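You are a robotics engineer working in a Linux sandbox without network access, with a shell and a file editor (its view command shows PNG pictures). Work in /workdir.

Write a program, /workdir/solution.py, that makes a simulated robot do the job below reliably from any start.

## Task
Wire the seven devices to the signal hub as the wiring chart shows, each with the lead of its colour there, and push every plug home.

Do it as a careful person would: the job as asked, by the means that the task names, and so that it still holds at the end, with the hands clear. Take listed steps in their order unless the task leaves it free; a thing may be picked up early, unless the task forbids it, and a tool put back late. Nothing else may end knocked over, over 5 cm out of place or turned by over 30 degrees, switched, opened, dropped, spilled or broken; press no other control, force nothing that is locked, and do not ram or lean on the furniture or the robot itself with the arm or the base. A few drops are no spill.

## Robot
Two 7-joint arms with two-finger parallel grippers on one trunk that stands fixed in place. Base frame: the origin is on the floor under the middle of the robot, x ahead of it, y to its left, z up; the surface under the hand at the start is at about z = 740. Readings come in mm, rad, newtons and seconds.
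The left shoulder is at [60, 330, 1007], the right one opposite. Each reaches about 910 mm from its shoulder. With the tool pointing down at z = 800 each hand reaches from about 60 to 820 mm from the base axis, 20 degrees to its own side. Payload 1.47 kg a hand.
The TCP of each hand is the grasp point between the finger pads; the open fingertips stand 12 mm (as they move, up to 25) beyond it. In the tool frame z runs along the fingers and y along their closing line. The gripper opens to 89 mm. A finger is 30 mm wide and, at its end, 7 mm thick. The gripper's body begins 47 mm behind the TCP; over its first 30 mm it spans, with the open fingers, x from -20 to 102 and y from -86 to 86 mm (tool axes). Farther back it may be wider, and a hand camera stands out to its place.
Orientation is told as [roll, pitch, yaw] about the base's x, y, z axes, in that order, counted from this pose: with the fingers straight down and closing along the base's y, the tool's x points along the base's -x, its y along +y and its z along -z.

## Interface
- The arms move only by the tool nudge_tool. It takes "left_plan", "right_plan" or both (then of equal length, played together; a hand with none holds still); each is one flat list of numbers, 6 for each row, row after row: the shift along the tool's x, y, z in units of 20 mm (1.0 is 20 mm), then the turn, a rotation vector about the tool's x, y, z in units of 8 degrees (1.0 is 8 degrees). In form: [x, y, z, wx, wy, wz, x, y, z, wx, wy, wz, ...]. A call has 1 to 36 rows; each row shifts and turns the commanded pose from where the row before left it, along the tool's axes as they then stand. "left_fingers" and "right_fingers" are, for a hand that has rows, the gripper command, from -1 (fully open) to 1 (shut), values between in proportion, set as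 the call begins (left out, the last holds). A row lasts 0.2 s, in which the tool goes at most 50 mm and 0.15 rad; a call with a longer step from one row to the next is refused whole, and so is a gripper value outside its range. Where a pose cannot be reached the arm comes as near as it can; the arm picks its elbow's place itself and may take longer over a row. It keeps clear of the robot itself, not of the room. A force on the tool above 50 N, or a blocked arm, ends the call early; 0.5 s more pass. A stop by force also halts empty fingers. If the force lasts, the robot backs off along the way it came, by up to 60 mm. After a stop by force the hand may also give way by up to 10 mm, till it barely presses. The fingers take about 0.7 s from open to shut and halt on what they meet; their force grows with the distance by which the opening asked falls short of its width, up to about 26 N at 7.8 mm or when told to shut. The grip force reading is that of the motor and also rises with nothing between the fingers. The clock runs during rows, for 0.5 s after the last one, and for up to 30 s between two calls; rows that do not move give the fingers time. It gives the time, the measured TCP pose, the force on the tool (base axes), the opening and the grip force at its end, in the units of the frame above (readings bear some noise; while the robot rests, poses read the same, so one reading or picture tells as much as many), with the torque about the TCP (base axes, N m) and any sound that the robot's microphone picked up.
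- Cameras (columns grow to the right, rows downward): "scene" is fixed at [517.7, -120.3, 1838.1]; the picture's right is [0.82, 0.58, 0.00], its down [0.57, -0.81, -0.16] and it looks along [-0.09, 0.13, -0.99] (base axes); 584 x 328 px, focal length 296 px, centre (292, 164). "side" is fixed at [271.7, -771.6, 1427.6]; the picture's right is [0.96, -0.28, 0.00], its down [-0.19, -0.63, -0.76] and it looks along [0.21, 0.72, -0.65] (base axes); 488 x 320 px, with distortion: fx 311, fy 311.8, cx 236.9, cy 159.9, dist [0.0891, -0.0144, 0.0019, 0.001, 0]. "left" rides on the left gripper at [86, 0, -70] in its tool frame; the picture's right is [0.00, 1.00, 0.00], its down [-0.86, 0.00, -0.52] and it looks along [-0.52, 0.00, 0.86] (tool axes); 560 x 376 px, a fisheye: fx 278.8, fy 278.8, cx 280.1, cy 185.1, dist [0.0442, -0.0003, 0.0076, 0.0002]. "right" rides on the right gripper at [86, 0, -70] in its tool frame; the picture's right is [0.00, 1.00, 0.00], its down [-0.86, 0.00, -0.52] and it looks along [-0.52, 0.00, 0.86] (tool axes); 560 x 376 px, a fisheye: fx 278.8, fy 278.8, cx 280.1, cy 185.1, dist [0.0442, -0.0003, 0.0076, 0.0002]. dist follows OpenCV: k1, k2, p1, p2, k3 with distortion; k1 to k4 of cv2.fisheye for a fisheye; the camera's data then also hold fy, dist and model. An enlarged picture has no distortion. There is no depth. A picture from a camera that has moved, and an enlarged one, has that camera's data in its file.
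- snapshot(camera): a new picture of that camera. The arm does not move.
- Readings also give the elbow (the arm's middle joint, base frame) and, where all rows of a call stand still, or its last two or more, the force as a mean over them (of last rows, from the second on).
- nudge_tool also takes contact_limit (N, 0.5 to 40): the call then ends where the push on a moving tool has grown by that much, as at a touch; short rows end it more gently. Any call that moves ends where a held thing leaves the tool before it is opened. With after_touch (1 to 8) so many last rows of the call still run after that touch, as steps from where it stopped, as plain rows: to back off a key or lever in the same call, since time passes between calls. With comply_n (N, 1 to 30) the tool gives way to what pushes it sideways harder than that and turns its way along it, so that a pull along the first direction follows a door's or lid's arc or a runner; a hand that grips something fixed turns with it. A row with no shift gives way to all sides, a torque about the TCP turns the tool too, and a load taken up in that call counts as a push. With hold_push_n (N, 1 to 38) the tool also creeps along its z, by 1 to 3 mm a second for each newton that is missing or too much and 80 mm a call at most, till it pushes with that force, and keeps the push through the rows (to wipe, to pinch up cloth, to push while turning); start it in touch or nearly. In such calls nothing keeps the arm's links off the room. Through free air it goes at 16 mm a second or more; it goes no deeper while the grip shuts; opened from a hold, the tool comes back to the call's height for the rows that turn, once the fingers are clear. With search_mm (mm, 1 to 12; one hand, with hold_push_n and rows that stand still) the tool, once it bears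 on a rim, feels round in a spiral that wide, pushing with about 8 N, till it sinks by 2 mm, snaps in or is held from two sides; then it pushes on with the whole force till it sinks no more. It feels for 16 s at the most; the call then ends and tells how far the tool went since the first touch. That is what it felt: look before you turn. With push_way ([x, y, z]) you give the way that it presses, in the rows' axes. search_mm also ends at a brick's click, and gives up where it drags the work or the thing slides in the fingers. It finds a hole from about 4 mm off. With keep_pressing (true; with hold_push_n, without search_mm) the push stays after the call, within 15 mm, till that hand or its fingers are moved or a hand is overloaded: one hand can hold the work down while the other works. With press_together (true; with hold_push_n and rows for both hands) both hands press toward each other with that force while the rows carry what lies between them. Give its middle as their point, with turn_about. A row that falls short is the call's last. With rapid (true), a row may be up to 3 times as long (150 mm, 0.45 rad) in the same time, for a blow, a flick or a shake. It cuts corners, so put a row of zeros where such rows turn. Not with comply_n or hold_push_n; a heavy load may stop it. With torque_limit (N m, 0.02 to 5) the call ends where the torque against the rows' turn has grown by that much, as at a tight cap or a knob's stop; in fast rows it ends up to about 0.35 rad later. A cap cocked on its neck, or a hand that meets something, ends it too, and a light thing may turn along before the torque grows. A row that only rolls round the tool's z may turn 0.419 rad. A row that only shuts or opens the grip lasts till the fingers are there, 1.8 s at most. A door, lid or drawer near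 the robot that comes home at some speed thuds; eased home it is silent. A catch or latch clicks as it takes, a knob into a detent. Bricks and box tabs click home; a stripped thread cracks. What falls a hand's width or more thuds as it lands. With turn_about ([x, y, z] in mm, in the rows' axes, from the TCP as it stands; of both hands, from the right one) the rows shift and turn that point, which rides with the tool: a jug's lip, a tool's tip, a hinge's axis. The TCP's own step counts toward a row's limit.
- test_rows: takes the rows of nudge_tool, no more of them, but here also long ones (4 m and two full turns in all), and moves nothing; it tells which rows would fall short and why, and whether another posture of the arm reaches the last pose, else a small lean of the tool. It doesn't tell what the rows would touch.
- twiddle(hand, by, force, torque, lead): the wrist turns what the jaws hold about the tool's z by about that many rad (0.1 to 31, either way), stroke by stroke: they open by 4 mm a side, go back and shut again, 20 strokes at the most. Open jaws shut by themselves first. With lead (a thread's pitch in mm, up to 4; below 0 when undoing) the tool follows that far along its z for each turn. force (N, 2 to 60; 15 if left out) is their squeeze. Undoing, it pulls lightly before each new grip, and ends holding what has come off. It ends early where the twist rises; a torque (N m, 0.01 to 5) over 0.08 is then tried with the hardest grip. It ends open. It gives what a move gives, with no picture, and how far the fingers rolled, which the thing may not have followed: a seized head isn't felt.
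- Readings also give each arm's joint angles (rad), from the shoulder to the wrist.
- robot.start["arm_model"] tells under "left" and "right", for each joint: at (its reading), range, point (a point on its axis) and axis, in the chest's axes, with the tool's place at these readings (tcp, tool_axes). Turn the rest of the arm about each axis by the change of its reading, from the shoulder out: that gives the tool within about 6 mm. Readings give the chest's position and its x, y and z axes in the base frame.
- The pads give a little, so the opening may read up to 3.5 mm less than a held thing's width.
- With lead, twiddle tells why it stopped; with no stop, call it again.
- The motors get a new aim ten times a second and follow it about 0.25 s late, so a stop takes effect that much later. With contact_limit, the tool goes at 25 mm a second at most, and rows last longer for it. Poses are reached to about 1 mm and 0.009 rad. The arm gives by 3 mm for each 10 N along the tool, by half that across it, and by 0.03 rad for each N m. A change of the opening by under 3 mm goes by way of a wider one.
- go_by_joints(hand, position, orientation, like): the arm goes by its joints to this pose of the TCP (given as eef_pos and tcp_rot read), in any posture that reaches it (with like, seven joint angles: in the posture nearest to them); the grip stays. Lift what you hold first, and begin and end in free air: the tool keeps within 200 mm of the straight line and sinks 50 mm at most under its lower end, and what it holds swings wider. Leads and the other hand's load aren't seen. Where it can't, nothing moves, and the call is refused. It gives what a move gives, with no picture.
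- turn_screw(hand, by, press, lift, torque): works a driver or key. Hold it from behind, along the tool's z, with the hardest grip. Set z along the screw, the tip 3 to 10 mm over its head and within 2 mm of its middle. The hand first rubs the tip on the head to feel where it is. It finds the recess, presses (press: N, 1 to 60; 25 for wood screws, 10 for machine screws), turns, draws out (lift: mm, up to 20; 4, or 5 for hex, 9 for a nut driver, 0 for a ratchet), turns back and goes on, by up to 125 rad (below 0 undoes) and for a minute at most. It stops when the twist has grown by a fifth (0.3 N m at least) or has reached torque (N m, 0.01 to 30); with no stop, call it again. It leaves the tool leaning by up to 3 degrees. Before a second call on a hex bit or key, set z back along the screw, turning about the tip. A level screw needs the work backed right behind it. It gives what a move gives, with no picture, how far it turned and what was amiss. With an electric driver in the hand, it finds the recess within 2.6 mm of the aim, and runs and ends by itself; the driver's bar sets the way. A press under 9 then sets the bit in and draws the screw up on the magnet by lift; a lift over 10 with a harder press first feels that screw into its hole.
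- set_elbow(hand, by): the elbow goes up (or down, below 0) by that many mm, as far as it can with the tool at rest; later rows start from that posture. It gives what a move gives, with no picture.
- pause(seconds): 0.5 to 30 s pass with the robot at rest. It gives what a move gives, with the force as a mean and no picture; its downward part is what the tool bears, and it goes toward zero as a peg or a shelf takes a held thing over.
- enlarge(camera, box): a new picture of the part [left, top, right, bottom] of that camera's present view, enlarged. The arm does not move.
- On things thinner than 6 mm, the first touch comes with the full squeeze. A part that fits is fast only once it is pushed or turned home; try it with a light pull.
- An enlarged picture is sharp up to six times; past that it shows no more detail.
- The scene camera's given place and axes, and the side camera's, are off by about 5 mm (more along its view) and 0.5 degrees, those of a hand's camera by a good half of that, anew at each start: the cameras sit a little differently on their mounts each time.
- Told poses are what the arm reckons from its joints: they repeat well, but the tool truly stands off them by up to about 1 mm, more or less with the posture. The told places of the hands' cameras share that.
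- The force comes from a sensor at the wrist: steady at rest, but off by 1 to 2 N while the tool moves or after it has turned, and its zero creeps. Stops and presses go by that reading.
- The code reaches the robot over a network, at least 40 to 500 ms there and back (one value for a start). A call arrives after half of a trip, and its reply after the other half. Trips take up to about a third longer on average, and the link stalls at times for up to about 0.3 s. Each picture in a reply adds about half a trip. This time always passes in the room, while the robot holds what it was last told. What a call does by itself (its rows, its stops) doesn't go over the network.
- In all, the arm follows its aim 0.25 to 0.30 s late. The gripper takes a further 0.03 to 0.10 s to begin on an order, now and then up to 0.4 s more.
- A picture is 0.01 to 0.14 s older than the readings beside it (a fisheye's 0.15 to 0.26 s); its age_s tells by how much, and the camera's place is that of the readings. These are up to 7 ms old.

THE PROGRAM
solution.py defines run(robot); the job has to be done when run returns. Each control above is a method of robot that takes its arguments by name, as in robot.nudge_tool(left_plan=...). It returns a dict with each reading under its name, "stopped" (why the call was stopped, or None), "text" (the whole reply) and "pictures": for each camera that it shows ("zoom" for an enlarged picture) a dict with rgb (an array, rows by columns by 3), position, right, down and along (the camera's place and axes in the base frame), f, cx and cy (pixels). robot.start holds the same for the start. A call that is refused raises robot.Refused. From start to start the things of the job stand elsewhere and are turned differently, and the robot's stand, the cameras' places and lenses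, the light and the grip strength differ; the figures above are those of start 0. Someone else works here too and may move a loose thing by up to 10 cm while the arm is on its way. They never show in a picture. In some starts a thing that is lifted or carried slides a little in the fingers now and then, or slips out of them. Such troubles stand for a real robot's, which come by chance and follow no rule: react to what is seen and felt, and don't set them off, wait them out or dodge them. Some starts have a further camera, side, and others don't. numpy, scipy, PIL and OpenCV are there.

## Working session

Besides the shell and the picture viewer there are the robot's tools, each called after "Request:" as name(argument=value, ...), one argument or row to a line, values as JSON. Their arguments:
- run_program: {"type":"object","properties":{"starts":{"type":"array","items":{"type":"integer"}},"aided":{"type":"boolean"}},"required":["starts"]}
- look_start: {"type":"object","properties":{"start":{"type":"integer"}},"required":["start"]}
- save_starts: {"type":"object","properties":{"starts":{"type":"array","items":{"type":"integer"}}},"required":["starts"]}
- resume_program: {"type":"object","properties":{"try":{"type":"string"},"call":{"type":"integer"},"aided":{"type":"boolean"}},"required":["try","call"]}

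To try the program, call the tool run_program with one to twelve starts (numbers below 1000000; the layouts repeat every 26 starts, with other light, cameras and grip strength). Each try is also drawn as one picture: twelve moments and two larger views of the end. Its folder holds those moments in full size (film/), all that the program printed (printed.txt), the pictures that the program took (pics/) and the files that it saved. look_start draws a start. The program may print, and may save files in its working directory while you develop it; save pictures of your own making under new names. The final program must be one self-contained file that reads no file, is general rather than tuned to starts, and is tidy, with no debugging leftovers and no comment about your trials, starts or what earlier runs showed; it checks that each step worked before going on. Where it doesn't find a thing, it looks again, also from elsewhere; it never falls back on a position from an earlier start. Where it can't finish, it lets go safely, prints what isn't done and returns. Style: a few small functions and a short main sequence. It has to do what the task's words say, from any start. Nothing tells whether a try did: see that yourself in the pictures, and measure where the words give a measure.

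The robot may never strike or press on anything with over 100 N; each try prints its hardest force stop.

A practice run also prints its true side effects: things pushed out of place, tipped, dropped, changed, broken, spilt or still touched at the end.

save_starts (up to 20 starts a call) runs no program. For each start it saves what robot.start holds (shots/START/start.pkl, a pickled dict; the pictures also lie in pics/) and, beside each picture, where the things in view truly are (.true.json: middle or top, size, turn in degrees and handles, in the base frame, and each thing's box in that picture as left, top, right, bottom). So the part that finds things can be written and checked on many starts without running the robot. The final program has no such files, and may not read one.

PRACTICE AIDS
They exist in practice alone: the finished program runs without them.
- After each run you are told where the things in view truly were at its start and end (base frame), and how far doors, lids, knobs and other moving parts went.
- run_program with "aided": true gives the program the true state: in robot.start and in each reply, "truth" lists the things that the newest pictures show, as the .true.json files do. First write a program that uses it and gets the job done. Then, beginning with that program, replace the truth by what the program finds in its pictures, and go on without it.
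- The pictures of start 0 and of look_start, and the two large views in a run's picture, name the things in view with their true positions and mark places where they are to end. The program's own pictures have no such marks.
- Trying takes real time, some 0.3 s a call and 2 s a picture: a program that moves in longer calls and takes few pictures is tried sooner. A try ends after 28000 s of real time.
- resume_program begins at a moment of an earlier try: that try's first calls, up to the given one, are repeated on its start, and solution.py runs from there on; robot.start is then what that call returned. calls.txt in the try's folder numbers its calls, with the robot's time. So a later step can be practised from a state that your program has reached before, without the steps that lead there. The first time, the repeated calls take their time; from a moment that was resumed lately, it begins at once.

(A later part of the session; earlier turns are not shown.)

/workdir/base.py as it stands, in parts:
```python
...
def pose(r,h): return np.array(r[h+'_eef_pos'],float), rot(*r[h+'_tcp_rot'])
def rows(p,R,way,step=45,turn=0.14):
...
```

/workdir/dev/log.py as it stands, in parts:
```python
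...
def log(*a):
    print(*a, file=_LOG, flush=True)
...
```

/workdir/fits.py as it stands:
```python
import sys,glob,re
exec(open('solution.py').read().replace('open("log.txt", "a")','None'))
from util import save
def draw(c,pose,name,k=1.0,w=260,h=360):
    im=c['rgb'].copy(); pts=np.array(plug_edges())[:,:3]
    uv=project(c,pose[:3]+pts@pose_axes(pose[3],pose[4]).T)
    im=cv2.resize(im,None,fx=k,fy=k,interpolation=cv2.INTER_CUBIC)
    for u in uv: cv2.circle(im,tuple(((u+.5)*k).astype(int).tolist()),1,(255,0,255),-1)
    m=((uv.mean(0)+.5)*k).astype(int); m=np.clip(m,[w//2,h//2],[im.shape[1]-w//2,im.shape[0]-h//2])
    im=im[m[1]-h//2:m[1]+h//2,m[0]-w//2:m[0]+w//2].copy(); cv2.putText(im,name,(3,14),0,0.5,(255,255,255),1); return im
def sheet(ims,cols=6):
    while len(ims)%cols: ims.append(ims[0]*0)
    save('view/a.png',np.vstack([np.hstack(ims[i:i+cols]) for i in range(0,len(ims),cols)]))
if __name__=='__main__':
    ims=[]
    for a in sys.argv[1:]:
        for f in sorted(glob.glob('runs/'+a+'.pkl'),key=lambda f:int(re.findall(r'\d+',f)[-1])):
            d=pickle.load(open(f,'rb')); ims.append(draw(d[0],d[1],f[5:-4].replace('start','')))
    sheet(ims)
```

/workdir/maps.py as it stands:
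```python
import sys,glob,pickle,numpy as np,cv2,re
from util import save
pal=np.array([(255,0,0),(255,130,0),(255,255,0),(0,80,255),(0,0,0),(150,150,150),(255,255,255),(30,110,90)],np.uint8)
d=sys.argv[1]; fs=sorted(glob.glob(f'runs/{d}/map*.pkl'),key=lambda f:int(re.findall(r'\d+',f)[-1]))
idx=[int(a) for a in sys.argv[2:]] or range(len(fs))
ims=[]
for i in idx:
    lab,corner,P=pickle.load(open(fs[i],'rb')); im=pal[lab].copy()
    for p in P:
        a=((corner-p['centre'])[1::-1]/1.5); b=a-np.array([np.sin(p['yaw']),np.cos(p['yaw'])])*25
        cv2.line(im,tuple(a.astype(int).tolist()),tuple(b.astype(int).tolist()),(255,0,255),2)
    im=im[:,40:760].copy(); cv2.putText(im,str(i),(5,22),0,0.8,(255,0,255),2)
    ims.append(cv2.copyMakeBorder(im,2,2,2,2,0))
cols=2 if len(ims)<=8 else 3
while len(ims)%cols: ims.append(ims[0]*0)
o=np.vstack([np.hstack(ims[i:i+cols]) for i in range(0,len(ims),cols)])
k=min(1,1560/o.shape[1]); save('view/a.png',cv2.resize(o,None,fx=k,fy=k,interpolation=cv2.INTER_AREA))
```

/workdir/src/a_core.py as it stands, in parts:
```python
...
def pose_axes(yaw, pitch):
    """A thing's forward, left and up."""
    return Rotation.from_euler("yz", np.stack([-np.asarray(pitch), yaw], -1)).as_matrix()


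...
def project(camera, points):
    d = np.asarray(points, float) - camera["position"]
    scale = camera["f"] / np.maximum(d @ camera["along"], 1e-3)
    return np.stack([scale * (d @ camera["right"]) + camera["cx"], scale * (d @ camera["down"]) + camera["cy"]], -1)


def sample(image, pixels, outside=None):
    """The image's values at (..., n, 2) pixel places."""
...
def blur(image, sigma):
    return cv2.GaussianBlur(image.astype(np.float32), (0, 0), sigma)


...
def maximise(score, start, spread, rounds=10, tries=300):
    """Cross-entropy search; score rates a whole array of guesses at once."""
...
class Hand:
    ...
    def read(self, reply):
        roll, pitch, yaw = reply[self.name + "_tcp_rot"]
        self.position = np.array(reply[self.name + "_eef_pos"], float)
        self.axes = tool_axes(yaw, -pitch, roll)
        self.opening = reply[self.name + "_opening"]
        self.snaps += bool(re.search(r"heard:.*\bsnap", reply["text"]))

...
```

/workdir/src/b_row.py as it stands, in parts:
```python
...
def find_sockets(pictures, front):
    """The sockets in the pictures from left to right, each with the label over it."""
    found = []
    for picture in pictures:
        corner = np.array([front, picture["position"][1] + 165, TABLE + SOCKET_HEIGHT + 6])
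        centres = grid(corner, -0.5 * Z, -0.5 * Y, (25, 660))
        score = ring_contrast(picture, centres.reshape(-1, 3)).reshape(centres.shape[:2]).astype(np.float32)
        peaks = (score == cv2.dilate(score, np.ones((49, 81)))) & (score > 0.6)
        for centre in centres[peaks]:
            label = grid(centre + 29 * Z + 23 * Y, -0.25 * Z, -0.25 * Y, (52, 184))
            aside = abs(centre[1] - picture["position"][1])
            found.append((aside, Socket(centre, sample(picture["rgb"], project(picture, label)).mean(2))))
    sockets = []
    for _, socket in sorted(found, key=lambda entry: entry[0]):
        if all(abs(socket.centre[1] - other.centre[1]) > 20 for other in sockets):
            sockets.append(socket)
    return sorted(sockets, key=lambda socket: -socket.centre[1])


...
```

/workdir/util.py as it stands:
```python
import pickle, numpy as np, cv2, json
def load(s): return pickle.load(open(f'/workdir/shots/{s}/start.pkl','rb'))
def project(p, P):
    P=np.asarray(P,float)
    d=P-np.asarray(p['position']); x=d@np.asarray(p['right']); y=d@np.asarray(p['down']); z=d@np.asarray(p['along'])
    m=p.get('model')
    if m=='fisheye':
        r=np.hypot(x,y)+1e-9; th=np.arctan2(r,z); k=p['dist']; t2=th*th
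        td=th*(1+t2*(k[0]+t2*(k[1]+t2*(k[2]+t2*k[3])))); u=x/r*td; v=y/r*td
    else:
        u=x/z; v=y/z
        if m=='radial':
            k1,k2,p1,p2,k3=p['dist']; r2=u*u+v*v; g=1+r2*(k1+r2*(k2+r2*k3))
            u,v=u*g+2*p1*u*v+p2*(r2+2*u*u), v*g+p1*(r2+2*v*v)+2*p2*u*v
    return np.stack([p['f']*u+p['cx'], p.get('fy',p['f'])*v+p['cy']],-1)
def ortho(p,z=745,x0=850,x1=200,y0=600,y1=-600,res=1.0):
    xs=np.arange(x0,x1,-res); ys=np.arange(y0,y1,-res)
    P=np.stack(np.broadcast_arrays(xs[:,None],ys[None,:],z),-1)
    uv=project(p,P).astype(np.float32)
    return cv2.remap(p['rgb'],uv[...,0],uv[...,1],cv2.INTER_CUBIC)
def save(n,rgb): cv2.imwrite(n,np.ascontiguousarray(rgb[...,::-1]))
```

View /workdir/view/b.png

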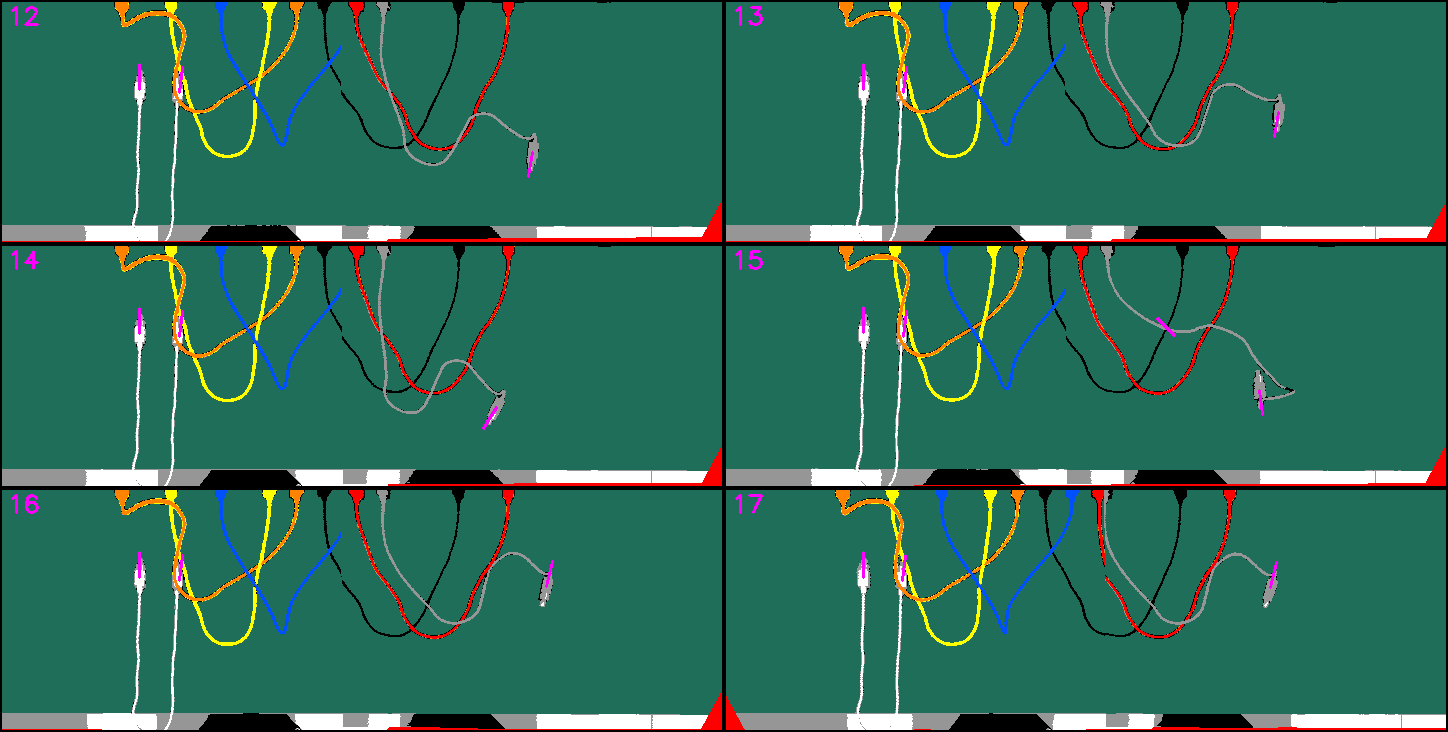

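View /workdir/view/a.png

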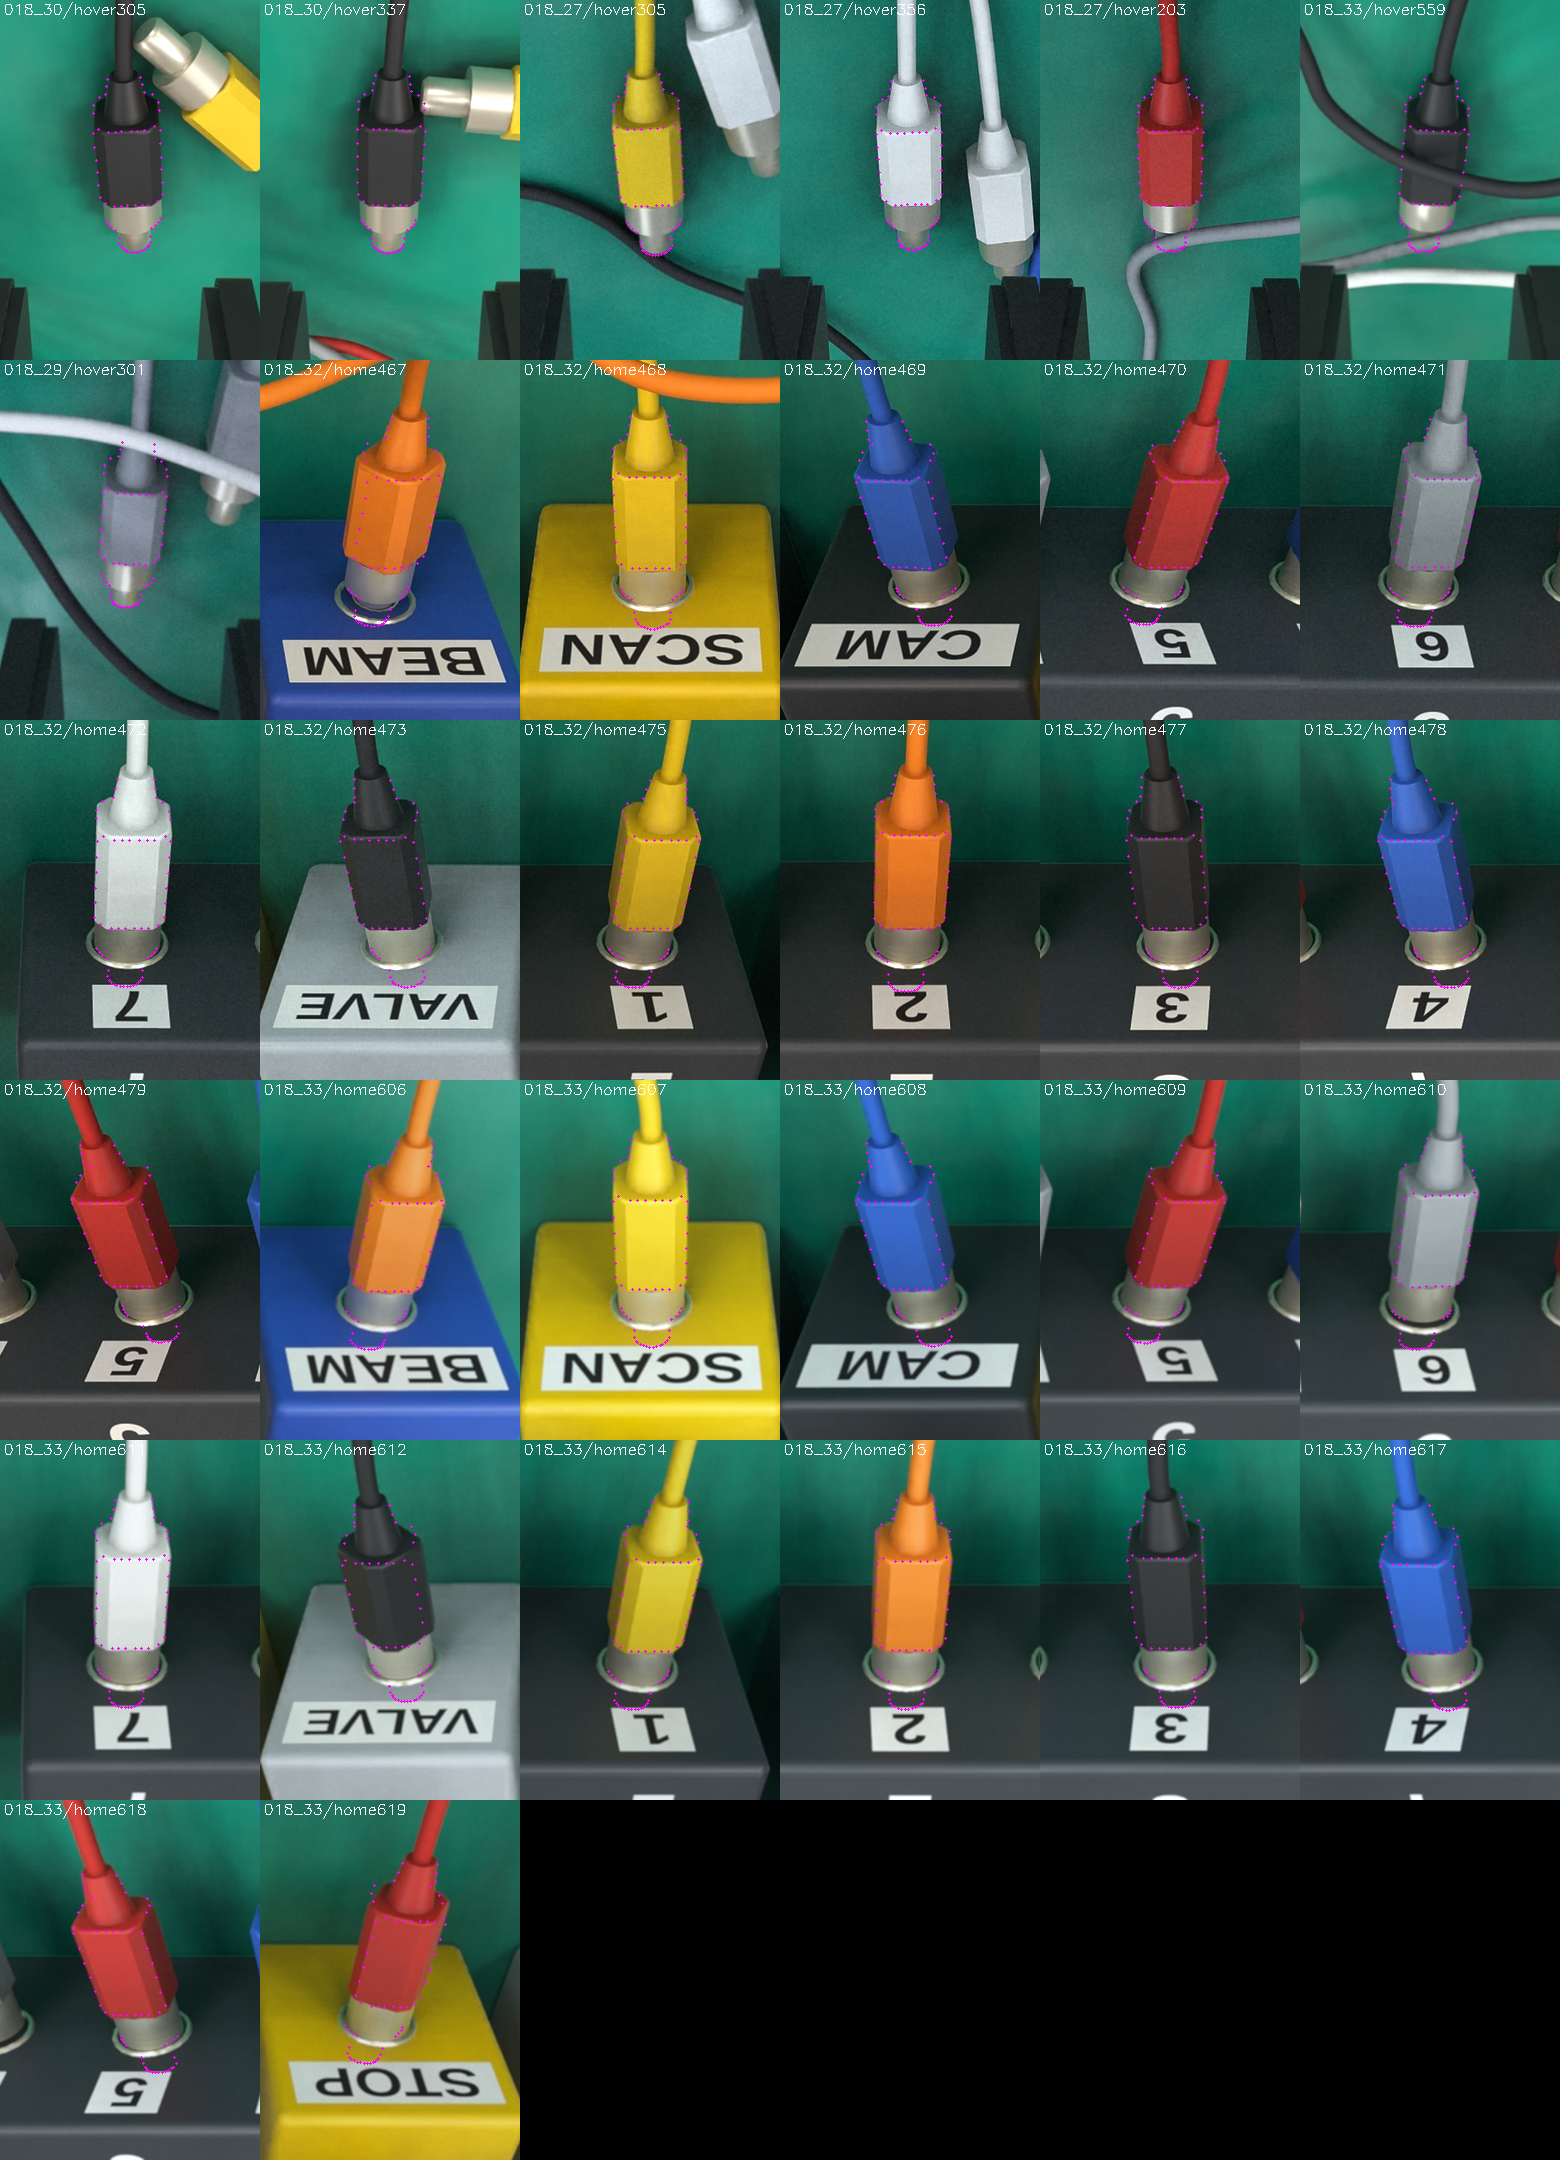

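```bash
cd /workdir && grep -h "out of reach, app" runs/01[2-8]*/log.txt | sed -E 's/^ +//; s/rows[0-9]+ \{[^}]*\}//; s/F\[[^]]*\] op[0-9.]+//; s/out of reach, approached as far as the arm can//' | cut -c1-230 | head -30; python3 - <<'E'
import re,glob,numpy as np,pickle
R={'l':[],'r':[]}
for f in glob.glob('/workdir/runs/018*/log.txt'):
    for l in open(f):
        m=re.match(r' +#\d+ t\d+ (l|r) rows.* at (\[.*?\]) (\[.*?\]) F.* J(\[.*?\])',l)
        if m: R[m[1]].append(eval(m[2])+eval(m[3])+eval(m[4]))
np.set_printoptions(suppress=True,precision=2,linewidth=200)
for k,v in R.items():
    v=np.array(v); print(k,len(v)); print(' J pct',np.percentile(v[:,6:],[0,1,50,99,100],axis=0))
    for lo,hi in ((-3,-1.5),(-1.5,-0.5),(-0.1,0.1),(0.5,1.5),(1.5,3)):
        m=(v[:,5]>lo)&(v[:,5]<hi)
        if m.any(): print('  yaw',lo,hi,m.sum(),'j7',np.percentile(v[m,12],[0,50,100]),'yaw',np.median(v[m,5]))
s=pickle.load(open(glob.glob('/workdir/shots/*/start.pkl')[0],'rb'))
for h in ('left','right'):
    am=s['arm_model'][h]; print(h,{k:(v if k!='joints' else '') for k,v in am.items()} if isinstance(am,dict) else am)
E
```

```text
#244 t402 l  at [630.1, 380.0, 857.9] [-0.002, -0.155, -0.55]   ['left hand : row 6 (row 6: joint 7 at its end (1 is at the shoulder); short by 16.0 mm and 0.035 rad)']
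#244 t402 r  at [432.3, -378.8, 1092.9] [0.0, 0.002, 0.0]   ['left hand : row 6 (row 6: joint 7 at its end (1 is at the shoulder); short by 16.0 mm and 0.035 rad)']
#263 t422 l  at [631.0, 378.0, 859.6] [-0.007, -0.157, -0.548]   ['left hand : row 6 (row 6: joint 7 at its end (1 is at the shoulder); short by 18.0 mm and 0.035 rad)']
#263 t422 r  at [432.6, -377.9, 1091.4] [0.002, -0.002, 0.0]   ['left hand : row 6 (row 6: joint 7 at its end (1 is at the shoulder); short by 18.0 mm and 0.035 rad)']
#10 t10 l  at [464.5, 258.2, 870.8] [-0.002, -0.777, 0.0]   ["left hand : row 2 (row 2: the arm would meet the robot's body; short by 18.0 mm and 0.0 rad)"]
#10 t10 r  at [463.8, -143.6, 870.5] [-0.003, -0.784, 0.003]   ["left hand : row 2 (row 2: the arm would meet the robot's body; short by 18.0 mm and 0.0 rad)"]
#25 t29 l  at [462.2, 258.5, 870.9] [0.005, -0.775, -0.007]   ["left hand : row 3 (row 3: the arm would meet the robot's body; short by 39.0 mm and 0.0 rad)"]
#25 t29 r  at [461.7, -167.4, 870.8] [0.0, -0.782, 0.004]   ["left hand : row 3 (row 3: the arm would meet the robot's body; short by 39.0 mm and 0.0 rad)"]
#40 t47 l  at [463.4, 255.1, 870.5] [-0.002, -0.779, 0.001]   ["left hand : row 1 (row 1: the arm would meet the robot's body; short by 7.0 mm and 0.0 rad)"]
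#40 t47 r  at [463.4, -137.9, 871.1] [0.005, -0.782, 0.0]   ["left hand : row 1 (row 1: the arm would meet the robot's body; short by 7.0 mm and 0.0 rad)"]
#215 t374 l  at [666.5, 284.5, 790.9] [0.016, -0.176, 0.007]   ['left hand : row 1 (row 1: joint 3, 7 at its end (1 is at the shoulder); short by 9.0 mm and 0.035 rad)']
#236 t405 l  at [692.3, 284.6, 798.4] [0.017, -0.169, 0.011]   ['left hand : row 5 (row 5: joint 3, 7 at its end (1 is at the shoulder); short by 3.0 mm and 0.035 rad)']
#259 t429 r  at [484.4, 211.7, 1284.5] [0.003, -0.934, 0.003]  J[1.13, 0.76, 0.2, 0.38, -1.0, 1.56, -2.13]  ['right hand : row 25 (row 25: the arm is stretched; short by 12.0 mm and 0.017 rad)']
#260 t430 r  at [483.4, 211.1, 1285.5] [0.003, -0.934, 0.003]  J[1.13, 0.77, 0.19, 0.35, -1.0, 1.57, -2.14]  ['right hand : row 1 (row 1: the arm is stretched; short by 19.0 mm and 0.0 rad)']
#13 t16 l  at [530.4, 84.2, 962.5] [0.002, -0.637, 0.0]  J[0.64, -0.06, -0.11, 2.32, -0.81, 0.44, -1.95]  ['right hand : row 2 (row 2: joint 1, 7 at its end (1 is at the shoulder); short by 23.0 mm and 0.035 rad)']
#13 t16 r  at [510.2, -308.1, 933.3] [-0.012, -0.435, -0.005]  J[3.05, 0.26, -2.99, 2.58, -0.01, 0.38, -3.06]  ['right hand : row 2 (row 2: joint 1, 7 at its end (1 is at the shoulder); short by 23.0 mm and 0.035 rad)']
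#26 t35 l  at [526.7, 108.2, 1001.2] [0.0, -0.675, 0.0]  J[0.76, -0.18, -0.25, 2.35, -0.82, 0.49, -2.0]  ['right hand : row 3 (row 3: joint 1, 7 at its end (1 is at the shoulder); short by 22.0 mm and 0.035 rad)']
#26 t35 r  at [495.8, -306.5, 954.1] [-0.017, -0.377, -0.009]  J[3.06, 0.33, -2.99, 2.55, 0.0, 0.55, -3.06]  ['right hand : row 3 (row 3: joint 1, 7 at its end (1 is at the shoulder); short by 22.0 mm and 0.035 rad)']
l 1105
 J pct [[-2.12 -1.33 -2.33  0.91 -1.51  0.04 -3.08]
 [-1.87 -1.21 -2.24  1.23 -1.41  0.24 -3.06]
 [ 1.01 -0.3  -0.63  2.06 -0.53  0.84 -2.55]
 [ 2.84  0.94  2.27  2.98  0.46  1.89 -0.61]
 [ 2.95  1.28  2.92  3.    0.73  2.05  0.21]]
  yaw -1.5 -0.5 13 j7 [-3.06 -2.88 -2.6 ] yaw -0.611
  yaw -0.1 0.1 861 j7 [-3.08 -2.54 -1.52] yaw 0.0
  yaw 0.5 1.5 55 j7 [-2.56 -1.88 -0.7 ] yaw 0.785
  yaw 1.5 3 17 j7 [-0.82 -0.44  0.21] yaw 2.58
r 1347
 J pct [[-2.77 -1.42 -2.99  0.35 -2.31 -0.54 -3.08]
 [-2.14 -1.25 -2.44  1.13 -2.15  0.06 -3.06]
 [ 1.04 -0.34 -0.65  2.08 -0.61  0.82 -2.49]
 [ 2.85  1.58  2.56  2.87  0.5   1.88  0.13]
 [ 3.06  1.76  2.93  2.92  0.75  2.1   0.5 ]]
  yaw -3 -1.5 30 j7 [-0.97  0.12  0.5 ] yaw -2.597
  yaw -1.5 -0.5 85 j7 [-2.65 -1.79 -0.99] yaw -0.819
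  yaw -0.1 0.1 1082 j7 [-3.08 -2.52 -1.  ] yaw 0.0
  yaw 0.5 1.5 8 j7 [-2.86 -2.84 -2.6 ] yaw 0.6675
left {'at': [0.89117, -0.30124, -0.2241, 1.93208, -0.06685, 1.50308, -2.46109], 'range': [[-3.05433, 3.05433], [-2.02458, 2.05949], [-3.05433, 3.05433], [-0.05236, 3.15905], [-3.05433, 3.05433], [-1.65806, 3.10669], [-3.05433, 3.05433]], 'point': [[60.0, 330.0, 0.0], [60.0, 330.0, 0.0], [5.4, 397.6, 279.8], [45.2, 366.9, 295.0], [317.9, 152.4, 349.2], [317.9, 152.4, 349.2], [377.0, 104.6, 252.3]], 'axis': [[0.0, 0.0, -1.0], [0.7778, 0.6285, 0.0], [0.1865, -0.2307, -0.955], [0.625, 0.7779, -0.0659], [-0.775, 0.6284, 0.0669], [0.6298, 0.7768, 0.0007], [-0.001, -0.0001, 1.0]], 'slides': [False, False, False, False, False, False, False], 'tcp': [377.1, 104.6, 102.5], 'tool_axes': [[-1.0, 0.0008, -0.001], [0.0008, 1.0, 0.0001], [0.001, 0.0001, -1.0]]}
right {'at': [1.65091, -0.6086, -1.30882, 1.9799, -0.59708, 1.37968, -2.61764], 'range': [[-3.05433, 3.05433], [-2.02458, 2.05949], [-3.05433, 3.05433], [-0.05236, 3.15905], [-3.05433, 3.05433], [-1.65806, 3.10669], [-3.05433, 3.05433]], 'point': [[60.0, -330.0, 0.0], [60.0, -330.0, 0.0], [73.4, -497.0, 240.4], [123.1, -481.8, 248.2], [446.4, -344.9, 245.8], [446.4, -344.9, 245.8], [512.2, -306.8, 148.8]], 'axis': [[0.0, 0.0, 1.0], [-0.9968, -0.08, 0.0], [0.0458, -0.5699, 0.8204], [-0.3216, 0.7692, 0.5523], [0.8496, 0.4919, -0.1904], [-0.501, 0.8654, 0.0004], [-0.0006, 0.0002, -1.0]], 'slides': [False, False, False, False, False, False, False], 'tcp': [512.1, -306.8, -1.0], 'tool_axes': [[-1.0, -0.0009, 0.0006], [-0.0009, 1.0, 0.0002], [-0.0006, 0.0002, -1.0]]}
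```

```bash
cd /workdir && grep -E "^ +#(10[5-9]|11[0-4]|48[4-7]) " runs/018_start32/log.txt | sed -E 's/J\[[^]]*\]//' | cut -c1-260; echo; grep -E "^ +#(13[0-5]) " runs/018_start27/log.txt | sed -E 's/J\[[^]]*\]//' | cut -c1-260; python3 maps.py 018_start32 3 4 5 6; cp view/a.png view/b.png; python3 fits.py '018_start27/home419' '018_start32/aim109' '018_start33/home62[01]' '018_start33/aim202' '018_start31/aim90'
```

```text
   #105 t219 l rows2 {'left_fingers': 1.0} at [453.1, 369.2, 772.2] [-0.003, -0.167, 0.812] F[1.7, -1.0, 1.8] op17.6   
   #106 t222 l rows8 {} at [451.7, 369.5, 898.8] [0.0, -0.169, 0.0] F[0.1, 0.2, -0.6] op17.6   
   #107 t223 l rows4 {} at [539.1, 379.0, 895.2] [0.004, -0.171, 0.002] F[0.1, 0.2, -0.7] op17.6   
   #108 t226 l rows7 {} at [568.8, 378.1, 791.6] [-0.003, -0.175, 0.004] F[-0.2, 0.2, -0.2] op17.6   
   #109 enlarge {'camera': 'left', 'box': [195, 184, 364, 353]} 
   #110 t228 l rows5 {} at [597.1, 376.6, 797.3] [0.0, -0.141, 0.0] F[0.1, -0.1, -0.1] op17.6   
   #111 t230 l rows11 {'contact_limit': 3} at [597.6, 377.2, 795.8] [0.0, -0.141, 0.0] F[-0.3, -0.2, -0.1] op17.6  stopped in row 3 (left hand): the force on the tool changed by as much as was asked; the commanded pose now lies on the row's line, as far along 
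   #112 t233 l rows10 {'contact_limit': 19} at [606.9, 377.0, 796.2] [-0.003, -0.131, 0.0] F[-1.0, 0.5, -1.0] op17.6  stopped in row 9 (left hand): the force on the tool changed by as much as was asked; the commanded pose now lies on the row's line, as far alo
   #113 t234 l rows2 {'left_fingers': 0.42} at [607.2, 376.8, 796.4] [0.0, -0.14, 0.0] F[-0.1, -0.1, -0.2] op25.6   
   #114 t236 l rows4 {} at [592.1, 377.5, 886.4] [0.0, -0.14, 0.002] F[0.3, 0.6, 0.0] op25.6   
   #484 t994 l rows3 {} at [608.4, 378.4, 820.5] [0.001, -0.173, 0.004] F[0.4, -0.1, -0.5] op26.0   
   #485 t997 l rows9 {'contact_limit': 4} at [609.7, 379.2, 795.9] [0.0, -0.168, 0.0] F[-0.1, 0.3, 0.3] op26.0   
   #486 t999 l rows2 {'left_fingers': 1.0} at [609.2, 377.2, 795.9] [-0.002, -0.167, -0.003] F[-1.1, -2.4, 0.2] op17.6   
   #487 t1001 l rows7 {} at [574.5, 379.2, 794.9] [0.0, -0.168, 0.0] F[-0.2, 0.2, 0.2] op17.6   ['heard: pop']

   #130 enlarge {'camera': 'left', 'box': [196, 184, 365, 353]} 
   #131 t209 l rows5 {} at [636.4, 277.7, 803.1] [0.003, -0.159, -0.004] F[0.0, -0.2, -0.2] op15.2   
   #132 t212 l rows12 {'contact_limit': 3} at [646.4, 277.2, 796.2] [0.009, -0.15, -0.005] F[0.3, -0.4, 1.5] op15.2  stopped in row 10 (left hand): the force on the tool changed by as much as was asked; the commanded pose now lies on the row's line, as far alo
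   #133 t214 l rows10 {'contact_limit': 19} at [656.0, 276.9, 796.4] [0.01, -0.14, -0.004] F[-0.8, -0.1, 0.3] op15.2  stopped in row 9 (left hand): the force on the tool changed by as much as was asked; the commanded pose now lies on the row's line, as far alo
   #134 t216 l rows2 {'left_fingers': 0.42} at [656.2, 277.0, 796.4] [0.005, -0.152, -0.004] F[-0.1, 0.0, 0.1] op26.1   
   #135 t217 l rows4 {} at [641.6, 276.8, 886.0] [0.005, -0.152, -0.004] F[0.1, 0.0, 0.2] op26.1   
```

View /workdir/view/a.png

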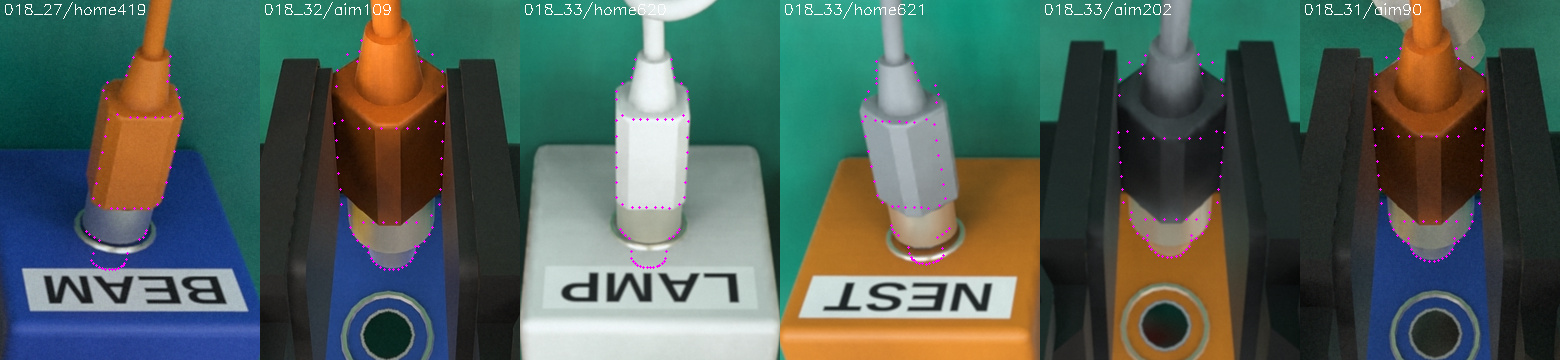

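View /workdir/view/b.png

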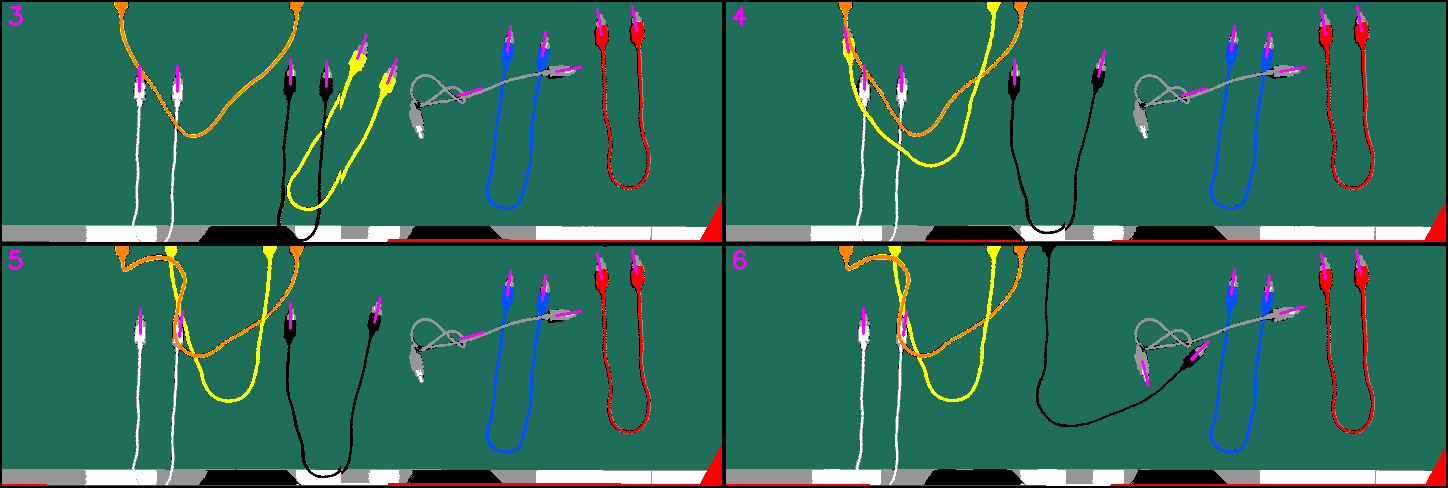

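```bash
cd /workdir && cp -r src old/src_018 && cat > newfit.py <<'E'
import glob,re,sys,time
exec(open('/workdir/old/src_018/a_core.py').read()); exec(open('/workdir/old/src_018/b_row.py').read())
import pickle
PLUG_TIP, PLUG_PIN = 30.4, 9.4
P=dict(eps=0.02,s1=1.3,s2=0.25,prior=0.004,floor=-1.0, coarse=0.8)

def plug_edges():
    """Points on a plug's edges, as (place along it, place across it, tangent along, tangent across, way it faces, how far round it shows, round)."""
    corners = np.outer(1j ** np.arange(4), [7.5 + 5j, 5 + 7.5j]).ravel()
    edges = []
    for before, corner, after in zip(np.roll(corners, 1), corners, np.roll(corners, -1)):
        side = after - corner
        edges += [(a, corner, 1, 0, -1j*((corner-before)/abs(corner-before)+side/abs(side)), -0.38, 0) for a in (-7, 0, 7)]
        for share in ((0.2, 0.5, 0.8) if abs(side) > 5 else (0.5,)):
            edges += [(a, corner + share * side, 0, side, -1j * side, seen, 0) for a, seen in ((-11, -1), (11, 0))]
    for s in (-1, 1):
        edges += [(a, s * (7.07 + 0.17 * a), 1, 0.17 * s, 1, -1, 1) for a in (-20, -18, -16)]
        edges += [(a, s * r, 1, 0, 1, -1, 1) for a, r in ((19, 7), (29.5, 4))]
        for a, radius, turns in ((-21, 3.5, (0.3, 0.9)), (PLUG_TIP - PLUG_PIN, 7, (0.7, 0.9, 1.1, 1.3)), (PLUG_TIP, 4, (0.1, 0.3, 0.5, 0.7, 0.9, 1.1))):
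            edges += [(a, 1j * radius * np.exp(1j * s * t), 0, np.exp(1j * s * t), 1, -1, 1) for t in turns]
    return np.array(edges).T

def edge_field(rgb):
    image = np.log(blur(rgb, P['s1']) + 15)
    gy, gx = np.gradient(image, axis=(0, 1))
    field = ((gx + 1j * gy) ** 2).sum(2)
    return field / (abs(field) + P['eps'] ** 2)

def outline(picture, poses):
    along, across, forward, sideways, facing, limit, smooth = plug_edges()
    axes = pose_axes(poses[:, 3], poses[:, 4])
    view = np.einsum("ni,nij->nj", picture["position"] - poses[:, :3], axes) @ [[0], [1], [1j]]
    roll = np.where(smooth.real > 0, view / 1j / abs(view), np.exp(1j * poses[:, 5:]))
    def pixels(a, c):
        points = np.stack(np.broadcast_arrays(a.real, (c * roll).real, (c * roll).imag), -1)
        return project(picture, poses[:, None, :3] + points @ axes.swapaxes(1, 2))
    places = pixels(along, across)
    tangents = (pixels(along + 0.1 * forward, across + 0.1 * sideways) - places) @ [1, 1j]
    return places, -(tangents / abs(tangents)) ** 2, np.cos(np.angle(facing * roll / view)) >= limit.real

def fit_plug(picture, guesses, spread):
    field = edge_field(picture["rgb"]); field = np.dstack([field.real, field.imag]).astype(np.float32)
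    scale = picture["f"] / np.linalg.norm(guesses[0][:3] - picture["position"])
    fields = blur(field, P['coarse'] * scale), blur(field, P['s2'] * scale)
    def agreement(poses, field, guess):
        places, normals, shown = outline(picture, poses)
        fit = np.maximum((sample(field, places) @ [1, -1j] * normals).real, P['floor'])
        return (fit * shown).sum(1) / shown.sum(1) - P['prior'] * (((poses - guess) / spread) ** 2).sum(1)
    fits = []
    for guess in guesses:
        rough, _ = maximise(lambda poses: agreement(poses, fields[0], guess), guess, spread, tries=1000, rounds=6)
        fits.append(maximise(lambda poses: agreement(poses, fields[1], guess), rough, np.array(spread) / 4))
    return fits

def run_one(f):
    pic, old, guess = pickle.load(open(f,'rb'))
    kind=re.search(r'(hover|aim|home)\d',f)[1]
    spread={'hover':[4,4,0.7,0.12,0.07,0.2],'aim':[5,0.6,2,0.015,0.12,0.05],'home':[3,1.5,0.5,0.02,0.02,0.3]}[kind]
    G=[np.r_[guess[:3],guess[3]+t,guess[4],r] for t in ((0,np.pi) if kind=='hover' else (0,)) for r in (0,np.pi/4)]
    fits=fit_plug(pic,G,spread)
    return f,old,guess,fits
def draw(c,pose,name,w=260,h=360):
    im=c['rgb'].copy(); uv,_,sh=outline(c,pose[None]); uv=uv[0][sh[0]]
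    for u in uv: cv2.circle(im,tuple((u+.5).astype(int).tolist()),1,(255,0,255),-1)
    m=(uv.mean(0)+.5).astype(int); m=np.clip(m,[w//2,h//2],[im.shape[1]-w//2,im.shape[0]-h//2])
    im=im[m[1]-h//2:m[1]+h//2,m[0]-w//2:m[0]+w//2].copy(); cv2.putText(im,name,(3,14),0,0.45,(255,255,255),1); return im
def sheet(ims,cols=6):
    from util import save
    while len(ims)%cols: ims.append(ims[0]*0)
    save('view/a.png',np.vstack([np.hstack(ims[i:i+cols]) for i in range(0,len(ims),cols)]))
def files(pats): return [f for a in pats for f in sorted(glob.glob('runs/'+a+'.pkl'),key=lambda f:(f.split('/')[1],int(re.findall(r'\d+',f)[-1])))]
np.set_printoptions(suppress=True,precision=1,linewidth=200)
if __name__=='__main__':
    ims=[]; t=time.time()
    for f in files(sys.argv[1:]):
        f,old,guess,fits=run_one(f); pose,s=max(fits,key=lambda x:x[1]); n=f[5:-4].replace('start','')
        print(n,pose[:3]-guess[:3],np.degrees(pose[3:]-np.r_[guess[3:],0]),np.round([x[1] for x in fits],2).tolist())
        ims.append(draw(pickle.load(open(f,'rb'))[0],pose,n+' %.2f'%s))
    print(time.time()-t); sheet(ims)
E
python3 newfit.py '018_start33/aim2[067]?' '018_start33/aim3[1258]?' '018_start33/aim[45]0?' '018_start29/hover2?' '018_start29/hover3[0-6]' '018_start32/hover4?' '018_start32/hover38?' '018_start31/hover26?' '018_start31/aim2[67]?' '018_start33/home621' '018_start32/aim109'
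```

```text
018_33/aim202 [ 3.6  0.2 -1.7] [-0.1  0.4 44.5] [0.48, 0.7]
018_33/aim264 [-5.6 -1.1 -5.1] [-0.4 -8.7 -0.6] [0.63, 0.42]
018_33/aim271 [ 2.8 -0.6  3.8] [-1.3  7.9 -0.9] [0.52, 0.39]
018_33/aim316 [-1.   0.6 -1.1] [-0.2  0.2  1.5] [0.51, 0.29]
018_33/aim323 [ 5.9 -0.6  0.9] [ -2.8 -16.    0.8] [0.45, 0.31]
018_33/aim354 [2.1 0.8 3.1] [ -2.4 -13.2  -1.1] [0.4, 0.33]
018_33/aim385 [1.9 0.6 2.5] [ -2.4 -16.1  -2.1] [0.44, 0.28]
018_33/aim409 [ 0.4  0.3 -1.2] [-0.2 -0.7 -0.2] [0.48, 0.29]
018_33/aim502 [ 1.2  0.5 -1.1] [ 0.3 -1.3 -1.3] [0.48, 0.27]
018_29/hover22 [-12.7   0.7  -0.5] [184.1   0.7   0.5] [0.49, 0.43, 0.76, 0.55]
018_29/hover33 [-15.    4.1  -0.2] [181.1   0.1  22.8] [0.47, 0.4, 0.54, 0.56]
018_32/hover48 [-5.8 -1.  -0.4] [179.6   0.5   1.1] [0.48, 0.32, 0.79, 0.74]
018_32/hover380 [ 0.8 -0.9  0.2] [ 2.   0.2 -3. ] [0.5, 0.35, 0.46, 0.39]
018_31/hover264 [-5.6 -1.9  0.2] [ -0.8 -16.5  52. ] [0.35, 0.72, 0.3, 0.28]
018_31/aim271 [-3.5 -0.5  2. ] [ -0.1 -17.3  52.6] [0.42, 0.57]
018_31/aim278 [-5.5 -0.5  1.8] [-0.2 -0.5 51.5] [0.43, 0.61]
018_33/home621 [-3.   1.1  0.1] [-1.   3.3 42.9] [0.63, 0.65]
018_32/aim109 [-0.9  0.4 -2.9] [ 0.3  5.4 45.4] [0.51, 0.77]
7.359139680862427
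```

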